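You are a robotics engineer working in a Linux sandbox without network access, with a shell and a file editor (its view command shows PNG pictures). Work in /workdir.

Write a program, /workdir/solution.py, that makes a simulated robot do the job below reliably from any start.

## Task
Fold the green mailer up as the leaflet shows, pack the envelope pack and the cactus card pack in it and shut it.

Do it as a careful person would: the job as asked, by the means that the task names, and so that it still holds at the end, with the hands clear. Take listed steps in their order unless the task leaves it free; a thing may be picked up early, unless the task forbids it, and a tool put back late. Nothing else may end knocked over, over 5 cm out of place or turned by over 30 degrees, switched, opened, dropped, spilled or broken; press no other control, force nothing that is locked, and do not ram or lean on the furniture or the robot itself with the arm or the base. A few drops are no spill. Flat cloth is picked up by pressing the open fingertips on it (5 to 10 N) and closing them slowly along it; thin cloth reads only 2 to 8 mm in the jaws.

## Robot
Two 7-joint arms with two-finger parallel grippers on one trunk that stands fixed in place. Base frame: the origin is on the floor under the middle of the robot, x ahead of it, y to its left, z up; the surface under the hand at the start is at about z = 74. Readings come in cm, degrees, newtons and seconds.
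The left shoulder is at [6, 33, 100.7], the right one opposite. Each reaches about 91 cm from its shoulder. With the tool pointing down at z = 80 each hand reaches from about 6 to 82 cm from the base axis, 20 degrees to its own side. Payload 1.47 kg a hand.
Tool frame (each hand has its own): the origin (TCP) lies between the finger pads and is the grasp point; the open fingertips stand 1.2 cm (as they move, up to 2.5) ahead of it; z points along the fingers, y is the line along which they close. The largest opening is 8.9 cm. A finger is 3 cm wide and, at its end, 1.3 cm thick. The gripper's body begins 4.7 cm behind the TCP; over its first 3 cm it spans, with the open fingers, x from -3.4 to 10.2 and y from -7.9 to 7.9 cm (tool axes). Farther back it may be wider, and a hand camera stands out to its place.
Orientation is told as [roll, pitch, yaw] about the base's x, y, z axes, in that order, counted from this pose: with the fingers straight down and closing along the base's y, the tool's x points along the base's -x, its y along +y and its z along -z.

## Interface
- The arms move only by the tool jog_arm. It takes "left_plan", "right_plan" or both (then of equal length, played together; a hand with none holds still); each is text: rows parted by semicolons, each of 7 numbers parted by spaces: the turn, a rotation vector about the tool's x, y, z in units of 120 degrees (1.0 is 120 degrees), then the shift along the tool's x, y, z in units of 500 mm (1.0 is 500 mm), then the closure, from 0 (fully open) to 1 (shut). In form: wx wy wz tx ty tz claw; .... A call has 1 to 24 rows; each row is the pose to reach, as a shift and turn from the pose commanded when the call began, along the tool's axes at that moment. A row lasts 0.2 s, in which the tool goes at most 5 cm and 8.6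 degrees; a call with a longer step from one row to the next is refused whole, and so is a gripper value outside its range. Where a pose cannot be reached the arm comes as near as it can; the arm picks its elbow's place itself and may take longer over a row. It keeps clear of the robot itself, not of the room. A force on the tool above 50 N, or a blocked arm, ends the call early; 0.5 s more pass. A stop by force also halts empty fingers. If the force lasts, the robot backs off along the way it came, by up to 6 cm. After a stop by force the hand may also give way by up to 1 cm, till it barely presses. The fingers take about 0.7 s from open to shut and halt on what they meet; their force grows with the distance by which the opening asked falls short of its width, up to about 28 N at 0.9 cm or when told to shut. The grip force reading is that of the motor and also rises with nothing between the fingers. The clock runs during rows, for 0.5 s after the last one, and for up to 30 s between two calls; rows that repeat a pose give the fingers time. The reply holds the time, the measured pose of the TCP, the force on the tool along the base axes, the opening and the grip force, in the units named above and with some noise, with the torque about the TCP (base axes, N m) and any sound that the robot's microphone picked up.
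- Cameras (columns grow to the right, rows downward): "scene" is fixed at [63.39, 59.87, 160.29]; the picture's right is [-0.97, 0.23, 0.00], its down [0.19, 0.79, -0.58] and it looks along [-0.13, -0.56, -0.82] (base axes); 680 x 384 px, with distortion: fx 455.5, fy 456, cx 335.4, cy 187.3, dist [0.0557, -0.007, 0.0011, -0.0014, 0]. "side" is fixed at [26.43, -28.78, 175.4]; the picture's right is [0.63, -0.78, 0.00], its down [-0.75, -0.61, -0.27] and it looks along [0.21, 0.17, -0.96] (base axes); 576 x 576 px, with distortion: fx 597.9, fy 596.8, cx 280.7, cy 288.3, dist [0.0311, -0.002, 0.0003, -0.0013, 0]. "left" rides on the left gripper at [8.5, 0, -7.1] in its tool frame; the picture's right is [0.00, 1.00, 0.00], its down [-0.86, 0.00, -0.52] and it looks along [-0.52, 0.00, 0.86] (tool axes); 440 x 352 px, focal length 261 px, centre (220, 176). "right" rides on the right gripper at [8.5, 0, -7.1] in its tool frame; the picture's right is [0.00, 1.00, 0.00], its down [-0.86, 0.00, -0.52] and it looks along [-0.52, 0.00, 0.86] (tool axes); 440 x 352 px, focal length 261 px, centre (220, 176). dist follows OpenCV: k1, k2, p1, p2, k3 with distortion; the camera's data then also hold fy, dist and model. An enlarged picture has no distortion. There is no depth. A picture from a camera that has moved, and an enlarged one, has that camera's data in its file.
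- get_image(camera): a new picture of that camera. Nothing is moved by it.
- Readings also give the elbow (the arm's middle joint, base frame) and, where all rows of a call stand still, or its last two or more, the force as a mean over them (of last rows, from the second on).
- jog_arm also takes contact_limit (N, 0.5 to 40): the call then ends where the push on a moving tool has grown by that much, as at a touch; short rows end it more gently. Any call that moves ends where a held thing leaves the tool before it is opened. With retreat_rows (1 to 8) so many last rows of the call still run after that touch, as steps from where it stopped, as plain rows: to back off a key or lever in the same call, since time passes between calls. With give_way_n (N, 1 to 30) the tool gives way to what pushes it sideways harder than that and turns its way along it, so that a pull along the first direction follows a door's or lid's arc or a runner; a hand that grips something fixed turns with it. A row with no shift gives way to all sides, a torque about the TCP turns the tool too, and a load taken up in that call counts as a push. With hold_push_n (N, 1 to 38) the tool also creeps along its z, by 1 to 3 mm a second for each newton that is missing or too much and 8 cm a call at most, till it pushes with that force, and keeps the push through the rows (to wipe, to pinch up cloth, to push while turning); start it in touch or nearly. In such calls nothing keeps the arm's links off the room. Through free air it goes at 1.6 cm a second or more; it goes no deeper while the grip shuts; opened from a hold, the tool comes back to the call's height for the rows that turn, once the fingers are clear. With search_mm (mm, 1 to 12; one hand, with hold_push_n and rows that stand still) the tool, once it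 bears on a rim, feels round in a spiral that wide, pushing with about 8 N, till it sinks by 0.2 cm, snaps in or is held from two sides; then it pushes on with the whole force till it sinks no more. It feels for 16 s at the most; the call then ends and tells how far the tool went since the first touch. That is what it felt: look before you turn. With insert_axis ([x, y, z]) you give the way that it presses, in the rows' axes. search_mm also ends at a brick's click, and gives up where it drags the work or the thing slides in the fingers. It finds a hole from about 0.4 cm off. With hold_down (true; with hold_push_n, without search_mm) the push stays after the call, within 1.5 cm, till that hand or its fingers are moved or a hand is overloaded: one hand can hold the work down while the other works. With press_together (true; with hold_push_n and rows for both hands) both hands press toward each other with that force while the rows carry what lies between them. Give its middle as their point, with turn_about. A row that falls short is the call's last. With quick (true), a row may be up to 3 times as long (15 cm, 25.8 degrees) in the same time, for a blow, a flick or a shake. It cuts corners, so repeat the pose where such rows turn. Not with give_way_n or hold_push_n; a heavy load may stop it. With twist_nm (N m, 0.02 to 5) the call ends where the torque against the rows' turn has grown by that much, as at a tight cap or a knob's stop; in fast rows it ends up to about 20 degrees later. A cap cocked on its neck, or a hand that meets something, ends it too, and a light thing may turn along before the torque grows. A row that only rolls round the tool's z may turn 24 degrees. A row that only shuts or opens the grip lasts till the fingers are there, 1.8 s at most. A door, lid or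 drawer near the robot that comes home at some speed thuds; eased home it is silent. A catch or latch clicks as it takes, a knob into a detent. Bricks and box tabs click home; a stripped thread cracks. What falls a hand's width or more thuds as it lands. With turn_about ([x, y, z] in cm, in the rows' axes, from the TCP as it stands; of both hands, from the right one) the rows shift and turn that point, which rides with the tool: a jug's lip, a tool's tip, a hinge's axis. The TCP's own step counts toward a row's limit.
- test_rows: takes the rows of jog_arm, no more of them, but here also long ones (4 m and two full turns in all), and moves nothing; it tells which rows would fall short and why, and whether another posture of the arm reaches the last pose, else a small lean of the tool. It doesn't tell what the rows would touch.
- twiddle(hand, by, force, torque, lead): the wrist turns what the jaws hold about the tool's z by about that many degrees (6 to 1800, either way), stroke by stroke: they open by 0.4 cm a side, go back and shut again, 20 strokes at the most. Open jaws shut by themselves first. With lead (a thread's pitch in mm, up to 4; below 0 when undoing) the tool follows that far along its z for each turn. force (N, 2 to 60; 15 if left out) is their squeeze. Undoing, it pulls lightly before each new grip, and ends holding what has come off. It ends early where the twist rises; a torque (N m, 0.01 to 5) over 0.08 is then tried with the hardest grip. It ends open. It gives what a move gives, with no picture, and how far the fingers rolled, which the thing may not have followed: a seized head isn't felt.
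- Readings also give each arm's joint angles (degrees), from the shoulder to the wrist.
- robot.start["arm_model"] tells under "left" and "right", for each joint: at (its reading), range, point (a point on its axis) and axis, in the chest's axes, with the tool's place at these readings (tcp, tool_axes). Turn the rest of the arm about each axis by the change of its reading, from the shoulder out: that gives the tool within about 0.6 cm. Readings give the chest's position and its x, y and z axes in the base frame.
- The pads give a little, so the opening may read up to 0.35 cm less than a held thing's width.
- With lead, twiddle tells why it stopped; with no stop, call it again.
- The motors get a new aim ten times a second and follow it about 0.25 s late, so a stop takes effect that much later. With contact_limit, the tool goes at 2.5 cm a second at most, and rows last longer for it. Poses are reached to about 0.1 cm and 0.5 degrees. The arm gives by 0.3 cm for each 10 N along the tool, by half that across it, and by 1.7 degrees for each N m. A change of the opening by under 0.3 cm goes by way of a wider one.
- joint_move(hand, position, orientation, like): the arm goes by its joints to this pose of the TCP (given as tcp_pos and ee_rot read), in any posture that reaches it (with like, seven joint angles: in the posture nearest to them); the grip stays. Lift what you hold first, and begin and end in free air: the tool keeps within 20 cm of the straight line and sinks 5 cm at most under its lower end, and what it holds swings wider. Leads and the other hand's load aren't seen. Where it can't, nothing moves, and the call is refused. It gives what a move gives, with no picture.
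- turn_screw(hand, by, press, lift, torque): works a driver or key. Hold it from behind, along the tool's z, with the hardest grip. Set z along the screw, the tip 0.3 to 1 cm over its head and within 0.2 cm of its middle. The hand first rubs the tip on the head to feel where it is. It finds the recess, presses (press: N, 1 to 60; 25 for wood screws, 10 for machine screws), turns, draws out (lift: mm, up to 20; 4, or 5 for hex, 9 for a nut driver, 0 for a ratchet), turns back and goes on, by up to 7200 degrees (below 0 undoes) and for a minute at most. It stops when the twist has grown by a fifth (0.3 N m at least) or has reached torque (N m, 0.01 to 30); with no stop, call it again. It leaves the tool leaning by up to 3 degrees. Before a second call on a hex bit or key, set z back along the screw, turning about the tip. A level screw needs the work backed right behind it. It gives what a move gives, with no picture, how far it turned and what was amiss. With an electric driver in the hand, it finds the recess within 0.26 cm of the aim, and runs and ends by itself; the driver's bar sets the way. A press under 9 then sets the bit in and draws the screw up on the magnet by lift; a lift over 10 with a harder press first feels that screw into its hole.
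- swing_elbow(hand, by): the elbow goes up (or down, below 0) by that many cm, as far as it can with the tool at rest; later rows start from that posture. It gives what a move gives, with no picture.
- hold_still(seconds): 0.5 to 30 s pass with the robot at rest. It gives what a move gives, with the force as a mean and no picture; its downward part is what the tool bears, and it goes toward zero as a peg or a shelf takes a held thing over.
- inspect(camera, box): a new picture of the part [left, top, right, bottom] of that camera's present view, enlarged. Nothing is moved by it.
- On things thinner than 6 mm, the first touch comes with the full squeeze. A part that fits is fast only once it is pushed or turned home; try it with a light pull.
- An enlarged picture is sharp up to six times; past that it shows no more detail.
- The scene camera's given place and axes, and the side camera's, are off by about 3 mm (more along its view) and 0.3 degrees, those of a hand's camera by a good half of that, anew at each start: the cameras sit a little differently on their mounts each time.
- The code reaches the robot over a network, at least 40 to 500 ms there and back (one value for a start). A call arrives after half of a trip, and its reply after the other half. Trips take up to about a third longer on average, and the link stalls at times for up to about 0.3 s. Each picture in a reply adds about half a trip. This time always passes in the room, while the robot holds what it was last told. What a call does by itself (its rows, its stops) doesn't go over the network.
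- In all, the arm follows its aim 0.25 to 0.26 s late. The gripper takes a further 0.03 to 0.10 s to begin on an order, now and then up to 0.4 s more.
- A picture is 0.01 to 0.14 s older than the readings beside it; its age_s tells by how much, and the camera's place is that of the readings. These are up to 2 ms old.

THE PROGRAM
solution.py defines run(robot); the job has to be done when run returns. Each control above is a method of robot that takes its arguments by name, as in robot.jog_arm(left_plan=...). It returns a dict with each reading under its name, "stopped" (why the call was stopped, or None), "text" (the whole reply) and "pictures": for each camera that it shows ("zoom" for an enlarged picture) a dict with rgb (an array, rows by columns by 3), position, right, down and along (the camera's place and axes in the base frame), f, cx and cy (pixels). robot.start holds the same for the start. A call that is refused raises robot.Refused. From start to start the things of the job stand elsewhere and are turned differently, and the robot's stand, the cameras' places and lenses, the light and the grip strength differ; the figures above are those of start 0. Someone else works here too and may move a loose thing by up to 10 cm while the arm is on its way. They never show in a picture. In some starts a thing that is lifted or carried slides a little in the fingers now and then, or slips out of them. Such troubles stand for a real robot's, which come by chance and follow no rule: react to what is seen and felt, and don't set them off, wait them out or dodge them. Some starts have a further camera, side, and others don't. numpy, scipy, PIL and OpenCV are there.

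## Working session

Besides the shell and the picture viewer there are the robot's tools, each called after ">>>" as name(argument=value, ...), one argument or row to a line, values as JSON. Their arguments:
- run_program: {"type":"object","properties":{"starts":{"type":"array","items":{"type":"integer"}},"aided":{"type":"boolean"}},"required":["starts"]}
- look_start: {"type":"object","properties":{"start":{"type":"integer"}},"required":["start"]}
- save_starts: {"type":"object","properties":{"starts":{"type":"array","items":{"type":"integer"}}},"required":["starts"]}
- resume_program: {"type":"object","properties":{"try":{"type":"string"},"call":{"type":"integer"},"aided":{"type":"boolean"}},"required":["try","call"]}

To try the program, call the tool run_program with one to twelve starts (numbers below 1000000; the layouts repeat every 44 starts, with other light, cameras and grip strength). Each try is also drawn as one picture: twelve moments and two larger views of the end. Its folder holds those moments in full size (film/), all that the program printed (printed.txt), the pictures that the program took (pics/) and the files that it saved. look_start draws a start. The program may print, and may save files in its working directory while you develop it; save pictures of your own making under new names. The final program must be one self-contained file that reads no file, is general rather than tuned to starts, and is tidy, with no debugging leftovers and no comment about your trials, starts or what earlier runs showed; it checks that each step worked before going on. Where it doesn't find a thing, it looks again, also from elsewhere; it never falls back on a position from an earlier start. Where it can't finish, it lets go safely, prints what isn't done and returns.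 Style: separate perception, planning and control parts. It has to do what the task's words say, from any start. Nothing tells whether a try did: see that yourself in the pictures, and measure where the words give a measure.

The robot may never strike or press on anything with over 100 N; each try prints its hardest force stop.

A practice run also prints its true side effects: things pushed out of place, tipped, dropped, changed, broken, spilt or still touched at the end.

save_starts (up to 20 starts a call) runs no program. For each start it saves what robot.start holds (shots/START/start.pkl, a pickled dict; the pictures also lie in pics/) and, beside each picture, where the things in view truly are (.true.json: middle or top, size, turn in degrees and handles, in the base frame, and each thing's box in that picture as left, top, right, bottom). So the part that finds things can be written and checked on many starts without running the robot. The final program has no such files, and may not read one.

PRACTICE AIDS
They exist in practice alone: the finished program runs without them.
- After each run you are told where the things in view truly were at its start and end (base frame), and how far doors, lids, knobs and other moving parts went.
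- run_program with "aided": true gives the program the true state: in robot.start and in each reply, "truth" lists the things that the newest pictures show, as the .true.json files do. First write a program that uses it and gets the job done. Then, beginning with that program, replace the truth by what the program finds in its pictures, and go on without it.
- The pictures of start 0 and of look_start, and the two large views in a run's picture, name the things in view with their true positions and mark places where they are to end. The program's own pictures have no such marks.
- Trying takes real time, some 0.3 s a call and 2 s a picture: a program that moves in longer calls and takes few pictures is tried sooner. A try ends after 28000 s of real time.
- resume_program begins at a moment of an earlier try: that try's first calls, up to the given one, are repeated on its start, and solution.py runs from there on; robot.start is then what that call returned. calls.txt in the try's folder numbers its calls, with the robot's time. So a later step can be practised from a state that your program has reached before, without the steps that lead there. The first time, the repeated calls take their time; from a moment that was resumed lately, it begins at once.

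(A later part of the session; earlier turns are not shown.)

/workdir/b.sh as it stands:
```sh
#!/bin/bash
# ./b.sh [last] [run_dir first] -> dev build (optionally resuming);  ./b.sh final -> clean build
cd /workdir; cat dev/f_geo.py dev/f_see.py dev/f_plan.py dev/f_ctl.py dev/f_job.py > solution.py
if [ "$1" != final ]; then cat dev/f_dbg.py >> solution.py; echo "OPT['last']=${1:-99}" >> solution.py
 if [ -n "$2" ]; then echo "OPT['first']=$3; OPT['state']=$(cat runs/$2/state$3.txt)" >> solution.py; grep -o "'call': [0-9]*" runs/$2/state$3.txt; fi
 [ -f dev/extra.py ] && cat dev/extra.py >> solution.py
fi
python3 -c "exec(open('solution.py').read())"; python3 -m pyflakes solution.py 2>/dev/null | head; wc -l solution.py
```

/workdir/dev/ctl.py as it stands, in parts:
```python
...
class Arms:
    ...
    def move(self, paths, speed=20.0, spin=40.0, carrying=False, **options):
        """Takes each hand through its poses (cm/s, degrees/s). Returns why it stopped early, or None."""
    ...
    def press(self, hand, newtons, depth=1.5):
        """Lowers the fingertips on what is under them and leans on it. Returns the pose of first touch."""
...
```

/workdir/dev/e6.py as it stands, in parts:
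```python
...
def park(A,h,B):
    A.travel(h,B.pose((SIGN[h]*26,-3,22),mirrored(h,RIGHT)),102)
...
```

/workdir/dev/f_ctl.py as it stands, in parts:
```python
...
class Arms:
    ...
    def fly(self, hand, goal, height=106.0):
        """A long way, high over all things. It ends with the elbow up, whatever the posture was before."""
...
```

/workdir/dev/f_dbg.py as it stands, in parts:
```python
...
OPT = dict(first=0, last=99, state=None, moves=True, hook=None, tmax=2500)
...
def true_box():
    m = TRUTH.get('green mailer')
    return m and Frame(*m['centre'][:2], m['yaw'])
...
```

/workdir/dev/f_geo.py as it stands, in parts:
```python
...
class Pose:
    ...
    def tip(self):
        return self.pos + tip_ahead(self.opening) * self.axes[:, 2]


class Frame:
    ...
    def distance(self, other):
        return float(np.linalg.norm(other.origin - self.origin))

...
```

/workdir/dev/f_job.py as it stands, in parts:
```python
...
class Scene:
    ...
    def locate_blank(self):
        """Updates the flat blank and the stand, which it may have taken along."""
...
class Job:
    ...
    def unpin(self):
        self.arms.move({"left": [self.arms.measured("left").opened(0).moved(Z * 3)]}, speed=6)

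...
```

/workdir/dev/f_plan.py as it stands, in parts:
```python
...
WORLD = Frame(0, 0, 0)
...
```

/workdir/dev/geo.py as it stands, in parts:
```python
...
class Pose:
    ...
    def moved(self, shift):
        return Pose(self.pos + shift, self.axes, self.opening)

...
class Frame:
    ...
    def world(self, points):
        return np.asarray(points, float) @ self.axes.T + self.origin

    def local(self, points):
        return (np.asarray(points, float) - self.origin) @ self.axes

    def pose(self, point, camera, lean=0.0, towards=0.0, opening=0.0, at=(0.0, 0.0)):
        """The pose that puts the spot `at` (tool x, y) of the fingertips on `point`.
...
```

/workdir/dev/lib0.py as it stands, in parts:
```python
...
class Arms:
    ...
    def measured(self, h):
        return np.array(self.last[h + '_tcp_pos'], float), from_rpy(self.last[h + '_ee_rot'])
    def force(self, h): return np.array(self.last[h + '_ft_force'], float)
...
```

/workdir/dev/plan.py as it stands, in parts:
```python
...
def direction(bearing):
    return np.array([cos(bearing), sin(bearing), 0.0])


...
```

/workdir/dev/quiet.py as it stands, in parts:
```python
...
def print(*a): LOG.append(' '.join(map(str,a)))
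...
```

>>> run_program(
  starts=[3,12,14],
  aided=true,
)

```text
start 3: the program ran to its end; ended at 1102 s after 487 calls; force stops 2, the hardest at 50 N; side effects: mailer back is still touched; picture: runs/051_start3/film.png
truly, at the start (base frame, cm): green mailer middle [60.2, 31.1, 74.2], turned -116.0 degrees; envelope pack middle [47.6, -1.7, 74.8], turned 79.0 degrees; green mailer inside top [60.5, 30.9, 74.3], turned -116.0 degrees; cactus card pack middle [57.2, -13.8, 74.9], turned -152.0 degrees; green mailer front wall middle [52.2, 34.9, 74.2], turned to 0.1 degrees (shut 90.0, open 0.0); green mailer right inner wall middle [52.1, 14.4, 74.1], turned to 0.1 degrees (shut 90.0, open 0.0); green mailer left front ear middle [57.4, 45.1, 74.3], turned to -0.0 degrees (shut 90.0, open 0.0); green mailer right front ear middle [47.4, 24.6, 74.1], turned to 0.7 degrees (shut 90.0, open 0.0); green mailer right wall top middle [53.5, 17.3, 74.1], turned to 0.2 degrees (shut 90.0, open 0.0); green mailer left outer wall middle [65.5, 41.9, 74.2], turned to -1.2 degrees (shut 90.0, open 0.0); green mailer right outer wall middle [54.9, 20.2, 74.1], turned to 0.5 degrees (shut 90.0, open 0.0); green mailer right back ear middle [63.0, 17.0, 74.1], turned to 0.6 degrees (shut 90.0, open 0.0); green mailer left wall top middle [66.9, 44.8, 74.2], turned to -0.2 degrees (shut 90.0, open 0.0); green mailer left inner wall middle [68.3, 47.7, 74.2], turned to -0.0 degrees (shut 90.0, open 0.0); mailer leaflet middle [82.3, -6.9, 87.3], turned -98.0 degrees; green mailer back wall middle [68.1, 27.2, 74.2], turned to -0.0 degrees (shut 90.0, open 0.0)
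truly, at the end (base frame, cm): green mailer middle [53.0, 29.6, 74.1], turned -74.0 degrees; envelope pack middle [45.9, -26.7, 74.8], turned 90.0 degrees; green mailer inside top [53.4, 29.7, 74.2], turned -74.0 degrees; cactus card pack middle [58.9, -26.5, 74.9], turned -90.0 degrees; green mailer back wall middle [61.5, 32.1, 74.1], turned to -0.0 degrees (shut 90.0, open 0.0); green mailer lid middle [69.9, 34.6, 74.1], turned to 0.1 degrees (shut 90.0, open 0.0); green mailer left back ear middle [58.1, 43.0, 74.1], turned to 0.3 degrees (shut 90.0, open 0.0); green mailer right back ear middle [64.6, 21.1, 74.1], turned to 0.2 degrees (shut 90.0, open 0.0); green mailer left lid wing middle [67.1, 44.7, 74.1], turned to 0.2 degrees (shut 90.0, open 0.0); green mailer right lid wing middle [73.0, 24.5, 74.1], turned to 0.2 degrees (shut 90.0, open 0.0); green mailer left outer wall middle [49.6, 41.2, 74.1], turned to 0.1 degrees (shut 90.0, open 0.0); green mailer right outer wall middle [56.5, 18.0, 74.1], turned to 0.0 degrees (shut 90.0, open 0.0); green mailer tuck flap middle [78.0, 36.9, 74.2], turned to 1.0 degrees (shut 90.0, open 0.0); green mailer left wall top middle [48.7, 44.3, 74.1], turned to -0.1 degrees (shut 90.0, open 0.0); green mailer front wall middle [44.6, 27.1, 74.1], turned to 0.8 degrees (shut 90.0, open 0.0); green mailer right wall top middle [57.4, 14.9, 74.1], turned to 0.0 degrees (shut 90.0, open 0.0)
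truly, parts that move: green mailer front wall turns from 90 (shut) to 0 (open) degrees: 0.1 at the start, 0.1 to 0.1 on the way, 0.1 at the end; green mailer right inner wall turns from 90 (shut) to 0 (open) degrees: 0.1 at the start, 0.1 to 0.1 on the way, 0.1 at the end; green mailer left front ear turns from 90 (shut) to 0 (open) degrees: -0 at the start, -0 to -0 on the way, -0 at the end; green mailer right front ear turns from 90 (shut) to 0 (open) degrees: 0.7 at the start, 0.7 to 0.7 on the way, 0.7 at the end; green mailer right wall top turns from 90 (shut) to 0 (open) degrees: 0.2 at the start, 0.2 to 0.2 on the way, 0.2 at the end; green mailer left outer wall turns from 90 (shut) to 0 (open) degrees: -1.2 at the start, -1.2 to -1.2 on the way, -1.2 at the end; green mailer right outer wall turns from 90 (shut) to 0 (open) degrees: 0.5 at the start, 0.5 to 0.5 on the way, 0.5 at the end; green mailer right back ear turns from 90 (shut) to 0 (open) degrees: 0.6 at the start, 0.6 to 0.6 on the way, 0.6 at the end
CRASH g:1547 < _call:946 < move:814 < both:829 < go:834 < slide:1197 < lay_out_blank:1185 < g:1613 < attempt:1081 < run:1509 < run:1624 TimeoutError('dev time limit')

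start 12: the program ran to its end; ended at 912 s after 412 calls; force stops 4, the hardest at 50 N; side effects: none; picture: runs/051_start12/film.png
truly, at the start (base frame, cm): green mailer middle [57.0, 29.0, 74.2], turned -119.0 degrees; envelope pack middle [63.5, -4.6, 74.8], turned -167.0 degrees; green mailer inside top [57.3, 28.8, 74.3], turned -119.0 degrees; cactus card pack middle [60.5, -16.9, 74.9], turned 134.0 degrees; green mailer front wall middle [49.2, 33.3, 74.2], turned to -0.0 degrees (shut 90.0, open 0.0); green mailer right front ear middle [43.8, 23.2, 74.1], turned to 0.3 degrees (shut 90.0, open 0.0); green mailer left front ear middle [54.8, 43.2, 74.4], turned to -0.0 degrees (shut 90.0, open 0.0); green mailer right outer wall middle [51.1, 18.4, 74.1], turned to 0.7 degrees (shut 90.0, open 0.0); green mailer right wall top middle [49.6, 15.6, 74.1], turned to -0.0 degrees (shut 90.0, open 0.0); green mailer right inner wall middle [48.1, 12.8, 74.1], turned to -0.0 degrees (shut 90.0, open 0.0); green mailer left outer wall middle [62.8, 39.6, 74.3], turned to -0.1 degrees (shut 90.0, open 0.0); green mailer left wall top middle [64.3, 42.5, 74.4], turned to -0.0 degrees (shut 90.0, open 0.0); green mailer back wall middle [64.7, 24.8, 74.2], turned to 0.1 degrees (shut 90.0, open 0.0); green mailer right back ear middle [59.1, 14.8, 74.1], turned to 1.0 degrees (shut 90.0, open 0.0); green mailer left inner wall middle [65.8, 45.3, 74.4], turned to -0.0 degrees (shut 90.0, open 0.0); green mailer left back ear middle [70.1, 34.9, 74.3], turned to -0.0 degrees (shut 90.0, open 0.0)
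truly, at the end (base frame, cm): green mailer middle [55.4, 27.4, 74.1], turned -98.0 degrees; envelope pack middle [63.8, -26.3, 74.8], turned -90.0 degrees; green mailer inside top [55.8, 27.4, 74.2], turned -98.0 degrees; cactus card pack middle [50.9, -26.5, 74.9], turned 90.0 degrees; green mailer left front ear middle [48.4, 40.0, 74.1], turned to 0.2 degrees (shut 90.0, open 0.0); green mailer front wall middle [46.6, 28.7, 74.1], turned to 0.3 degrees (shut 90.0, open 0.0); green mailer left outer wall middle [57.1, 39.4, 74.1], turned to 0.0 degrees (shut 90.0, open 0.0); green mailer right front ear middle [45.1, 17.4, 74.1], turned to 0.3 degrees (shut 90.0, open 0.0); green mailer left wall top middle [57.6, 42.6, 74.1], turned to -0.0 degrees (shut 90.0, open 0.0); green mailer left inner wall middle [58.1, 45.8, 74.1], turned to 0.0 degrees (shut 90.0, open 0.0); green mailer right outer wall middle [53.6, 15.5, 74.1], turned to 0.4 degrees (shut 90.0, open 0.0); green mailer left back ear middle [65.6, 37.5, 74.1], turned to 0.3 degrees (shut 90.0, open 0.0); green mailer right wall top middle [53.1, 12.3, 74.1], turned to 0.1 degrees (shut 90.0, open 0.0); green mailer back wall middle [64.1, 26.2, 74.1], turned to 0.1 degrees (shut 90.0, open 0.0)
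truly, parts that move: green mailer front wall turns from 90 (shut) to 0 (open) degrees: -0 at the start, -0 to -0 on the way, -0 at the end; green mailer right front ear turns from 90 (shut) to 0 (open) degrees: 0.3 at the start, 0.3 to 0.7 on the way, 0.7 at the end; green mailer left front ear turns from 90 (shut) to 0 (open) degrees: -0 at the start, -0 to -0 on the way, -0 at the end; green mailer right outer wall turns from 90 (shut) to 0 (open) degrees: 0.7 at the start, 0.6 to 0.7 on the way, 0.6 at the end; green mailer right wall top turns from 90 (shut) to 0 (open) degrees: -0 at the start, -0 to 0.5 on the way, 0.5 at the end; green mailer right inner wall turns from 90 (shut) to 0 (open) degrees: -0 at the start, -0 to -0 on the way, 0 at the end; green mailer left outer wall turns from 90 (shut) to 0 (open) degrees: -0.1 at the start, -0.1 to -0.1 on the way, -0.1 at the end; green mailer left wall top turns from 90 (shut) to 0 (open) degrees: -0 at the start, -0 to -0 on the way, -0 at the end
Not done from laying out the blank on: the right arm was stopped: out of reach

start 14: the program ran to its end; ended at 1101 s after 653 calls; force stops 29, the hardest at 50 N; side effects: none; picture: runs/051_start14/film.png
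truly, at the start (base frame, cm): green mailer middle [49.9, 33.8, 74.2], turned -6.0 degrees; envelope pack middle [57.4, 2.7, 74.8], turned -12.0 degrees; green mailer inside top [49.9, 34.2, 74.3], turned -6.0 degrees; cactus card pack middle [41.2, -7.0, 74.9], turned -114.0 degrees; green mailer left wall top middle [34.7, 35.5, 74.1], turned to 0.0 degrees (shut 90.0, open 0.0); green mailer left outer wall middle [37.9, 35.1, 74.1], turned to 0.2 degrees (shut 90.0, open 0.0); green mailer left inner wall middle [31.5, 35.8, 74.1], turned to 0.0 degrees (shut 90.0, open 0.0); green mailer left back ear middle [39.5, 43.7, 74.1], turned to -0.0 degrees (shut 90.0, open 0.0); green mailer left front ear middle [37.6, 26.4, 74.1], turned to 0.1 degrees (shut 90.0, open 0.0); green mailer front wall middle [48.9, 25.0, 74.1], turned to 0.0 degrees (shut 90.0, open 0.0); mailer leaflet middle [77.0, 8.9, 87.3], turned -88.0 degrees; green mailer back wall middle [50.9, 42.6, 74.2], turned to -0.3 degrees (shut 90.0, open 0.0); green mailer left lid wing middle [41.4, 52.6, 74.1], turned to 0.2 degrees (shut 90.0, open 0.0); green mailer right front ear middle [60.3, 23.9, 74.2], turned to -0.0 degrees (shut 90.0, open 0.0); green mailer lid middle [51.8, 51.3, 74.1], turned to -0.1 degrees (shut 90.0, open 0.0); green mailer right outer wall middle [61.9, 32.5, 74.3], turned to 0.9 degrees (shut 90.0, open 0.0)
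truly, at the end (base frame, cm): green mailer middle [51.2, 29.8, 74.1], turned 7.0 degrees; envelope pack middle [48.3, -25.0, 74.8], turned -90.0 degrees; green mailer inside top [51.1, 30.2, 74.2], turned 7.0 degrees; cactus card pack middle [35.3, -24.0, 74.9], turned -90.0 degrees; tea towel middle [50.5, -44.8, 74.1]; green mailer back wall middle [50.0, 38.6, 74.1], turned to 0.1 degrees (shut 90.0, open 0.0)
truly, parts that move: green mailer left wall top turns from 90 (shut) to 0 (open) degrees: 0 at the start, 0 to 0 on the way, 0 at the end; green mailer left outer wall turns from 90 (shut) to 0 (open) degrees: 0.2 at the start, 0 to 0.2 on the way, 0 at the end; green mailer left inner wall turns from 90 (shut) to 0 (open) degrees: 0 at the start, 0 to 0 on the way, 0 at the end; green mailer left back ear turns from 90 (shut) to 0 (open) degrees: -0 at the start, -0 to -0 on the way, 0 at the end; green mailer left front ear turns from 90 (shut) to 0 (open) degrees: 0.1 at the start, 0.1 to 0.6 on the way, 0.6 at the end; green mailer front wall turns from 90 (shut) to 0 (open) degrees: 0 at the start, 0 to 0 on the way, 0 at the end; green mailer back wall turns from 90 (shut) to 0 (open) degrees: -0.3 at the start, -0.3 to -0.3 on the way, -0.3 at the end; green mailer left lid wing turns from 90 (shut) to 0 (open) degrees: 0.2 at the start, 0.2 to 0.2 on the way, 0.2 at the end
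CRASH g:1547 < view:978 < look:986 < locate_blank:1042 < lay_out_blank:1169 < g:1613 < attempt:1081 < run:1509 < run:1624 TimeoutError('dev time limit')
```

```bash
cd /workdir; for s in 3 12 14; do echo == $s; python3 dev/cyc.py runs/051_start$s/log.txt 16 | cut -c1-150; done
```

```text
== 3
   4       F 0 stand 82.2,-6.5|-98 E 75.7,15.6 box|-116 rel -18 E@box 7.3,20.6 lid 0.0-1.0,rw 1.0-4.0
  57       F 0 stand 82.0,-7.1|-98 E 75.5,15.0 box|-122 rel -24 E@box 7.7,20.3 lid 0.0-0.6,rw 0.6-3.7
  81 draw  F 0 stand 73.4,-1.1|-92 E 64.6,20.2 box|-120 rel -28 E@box 7.5,20.1 lid 0.0-0.8,rw 0.8-3.8
  96 asid  F 0 stand 73.4,-4.1|-91 E 64.2,17.1 box|-120 rel -29 E@box 7.2,20.1 lid 0.0-1.2,rw 1.2-3.9
 364 off   F27 stand 82.0,-4.5|-87 E 71.4,16.0 box|-125 rel -38 E@box 6.7,21.9 lid 0.0-2.0
 386 draw  F 0 stand 81.4,-4.0|-87 E 70.8,16.5 box|-128 rel -41 E@box 6.6,21.7 lid 0.0-2.3
 400 asid  F 0 stand 81.5,-6.7|-86 E 70.5,13.6 box|-132 rel -46 E@box 6.7,21.3 lid 0.0-2.2
 478 off   F23 stand 82.6,-7.7|-88 E 72.3,13.0 box|-139 rel -51 E@box 7.1,21.3 lid 0.0-1.8,rw 1.8-1.9
 501 draw  F 0 stand 79.7,-6.2|-87 E 69.1,14.3 box|-143 rel -56 E@box 7.2,21.0 lid 0.0-1.8,rw 1.8-2.2
 543 off   F 4 stand 84.5,-8.1|-88 E 74.2,12.6 box|-167 rel -79 E@box 8.6,21.5 rw 0.0-1.2
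 584 draw  F 0 stand 77.2,0.7|-78 E 63.5,19.3 box|-167 rel -89 E@box 8.3,20.3 rw 0.0-2.5
 597 asid  F 0 stand 79.2,-5.3|-74 E 64.2,12.3 box|-164 rel -90 E@box 8.7,20.4 rw 0.0-2.3
 770 off   F29 stand 83.3,-1.9|-72 E 67.7,15.1 box|-148 rel -76 E@box 8.6,21.7 rw 0.0-1.0
 794 asid  F 0 stand 84.2,-5.7|-73 E 68.9,11.6 box|-149 rel -76 E@box 8.5,21.9 rw 0.0-0.9
 815 draw  F 0 stand 81.7,-3.9|-71 E 65.8,12.8 box|-149 rel -78 E@box 8.9,21.7 rw 0.0-0.9
 829 asid  F 0 stand 82.4,-5.5|-71 E 66.5,11.2 box|-148 rel -77 E@box 8.4,21.5 rw 0.0-1.3
== 12
   4       F 0 stand 86.7,-1.9|-87 E 76.1,18.6 box|-119 rel -32 E@box -0.1,21.7 lid 0.0-3.1,tuck 3.1-9.4
  66       F 0 stand 86.7,-2.2|-87 E 76.1,18.3 box|-119 rel -32 E@box 0.1,21.9 lid 0.0-2.8,tuck 2.8-9.1
  95 draw  F 0 stand 81.2,-0.0|-86 E 70.2,20.3 box|-117 rel -31 E@box -0.1,22.0 lid 0.0-2.7,tuck 2.7-9.2
 427 off   F29 stand 89.0,1.3|-79 E 75.6,20.1 box|-115 rel -36 E@box -1.4,26.9 tuck 0.0-3.2
 451 asid  F 0 stand 89.5,-1.5|-78 E 75.8,17.1 box|-114 rel -36 E@box -0.9,26.5 tuck 0.0-3.8
 524 off   F26 stand 90.8,-0.5|-78 E 77.1,18.1 box|-112 rel -34 E@box -1.5,27.5 tuck 0.0-2.2
 555 draw  F 0 stand 88.4,0.3|-76 E 74.1,18.4 box|-112 rel -36 E@box -1.0,27.2 tuck 0.0-2.6
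 640 off   F28 stand 90.1,1.5|-76 E 75.8,19.6 box|-110 rel -34 E@box -1.8,28.5 tuck 0.0-0.5
 663 asid  F 0 stand 90.3,-1.1|-76 E 76.0,17.0 box|-111 rel -35 E@box -1.6,28.2 tuck 0.0-1.0
 716 off   F22 stand 92.0,-0.7|-81 E 79.3,18.5 box|-110 rel -29 E@box -4.0,31.4 
 751 slide F 0 stand 94.3,-1.3|-87 E 83.7,19.2 box|-98 rel -11 E@box 4.4,28.7 tuck 0.0-0.5
 772 draw  F 0 stand 94.3,-1.3|-87 E 83.7,19.2 box|-98 rel -11 E@box 4.4,28.7 tuck 0.0-0.5
     < travel:867 < fly:888 < push_off:1223 < lay_out_blank:1180 Failed('the right arm was stopped: out of reach')
 790 off   F 0 stand 94.4,-1.2|-87 E 83.8,19.3 box|-98 rel -11 E@box 4.3,28.7 tuck 0.0-0.1
 812 draw  F 0 stand 94.5,-1.2|-87 E 83.9,19.3 box|-98 rel -11 E@box 4.3,28.8 
    67 < fly:888 < push_off:1223 < lay_out_blank:1180 Refused('row 1 steps farther than a row can; nothing moved')
 829       F 0 stand 94.4,-1.4|-87 E 83.8,19.1 box|-98 rel -11 E@box 4.5,28.8 
 850 draw  F 0 stand 94.2,-1.2|-87 E 83.6,19.3 box|-98 rel -11 E@box 4.3,28.5 tuck 0.0-1.1
== 14
   3       F 0 stand 76.7,8.9|-88 E 66.4,29.6 box|-6 rel 82 E@box 16.9,-2.5 ri 0.0-3.1
  50       F 0 stand 76.9,8.9|-89 E 67.0,29.7 box|-6 rel 83 E@box 17.4,-2.3 ri 0.0-3.3
  72 draw  F 0 stand 76.8,9.0|-89 E 66.9,29.8 box|-6 rel 83 E@box 17.3,-2.2 ri 0.0-3.4
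 106 off   F 8 stand 77.2,9.3|-88 E 66.9,30.0 box|-6 rel 82 E@box 17.3,-2.0 ri 0.0-3.5
 132 draw  F 0 stand 76.7,9.6|-88 E 66.4,30.3 box|-6 rel 82 E@box 17.3,-2.0 ri 0.0-3.5
 163 off   F 2 stand 77.1,9.8|-87 E 66.5,30.3 box|-6 rel 81 E@box 17.4,-2.0 ri 0.0-3.5
 192 draw  F 0 stand 76.7,10.0|-87 E 66.1,30.5 box|-6 rel 81 E@box 17.0,-1.9 ri 0.0-3.7
 229 off   F14 stand 77.4,10.6|-86 E 66.4,30.9 box|-6 rel 80 E@box 17.3,-1.4 ri 0.0-4.2
 254 draw  F 0 stand 76.8,10.7|-87 E 66.2,31.2 box|-4 rel 83 E@box 17.3,-2.2 ri 0.0-3.3
 291 off   F 9 stand 78.0,11.5|-85 E 66.7,31.6 box|-3 rel 82 E@box 17.1,-2.3 ri 0.0-3.3
 311 asid  F 0 stand 78.3,9.1|-85 E 67.0,29.2 box|-3 rel 82 E@box 17.2,-2.1 ri 0.0-3.5
 332 draw  F 0 stand 77.8,9.5|-85 E 66.5,29.6 box|-2 rel 83 E@box 17.2,-2.1 ri 0.0-3.5
 368 off   F 3 stand 78.2,9.9|-84 E 66.5,29.8 box|-2 rel 82 E@box 17.3,-1.9 ri 0.0-3.7
 393 draw  F 0 stand 78.1,10.0|-84 E 66.4,29.9 box|-2 rel 82 E@box 17.2,-1.8 ri 0.0-3.8
 458 off   F23 stand 78.8,10.5|-86 E 67.8,30.8 box|0 rel 86 E@box 17.5,-2.0 ri 0.0-3.5
 485 draw  F 0 stand 78.8,10.5|-86 E 67.8,30.8 box|0 rel 86 E@box 17.5,-2.0 ri 0.0-3.5
```

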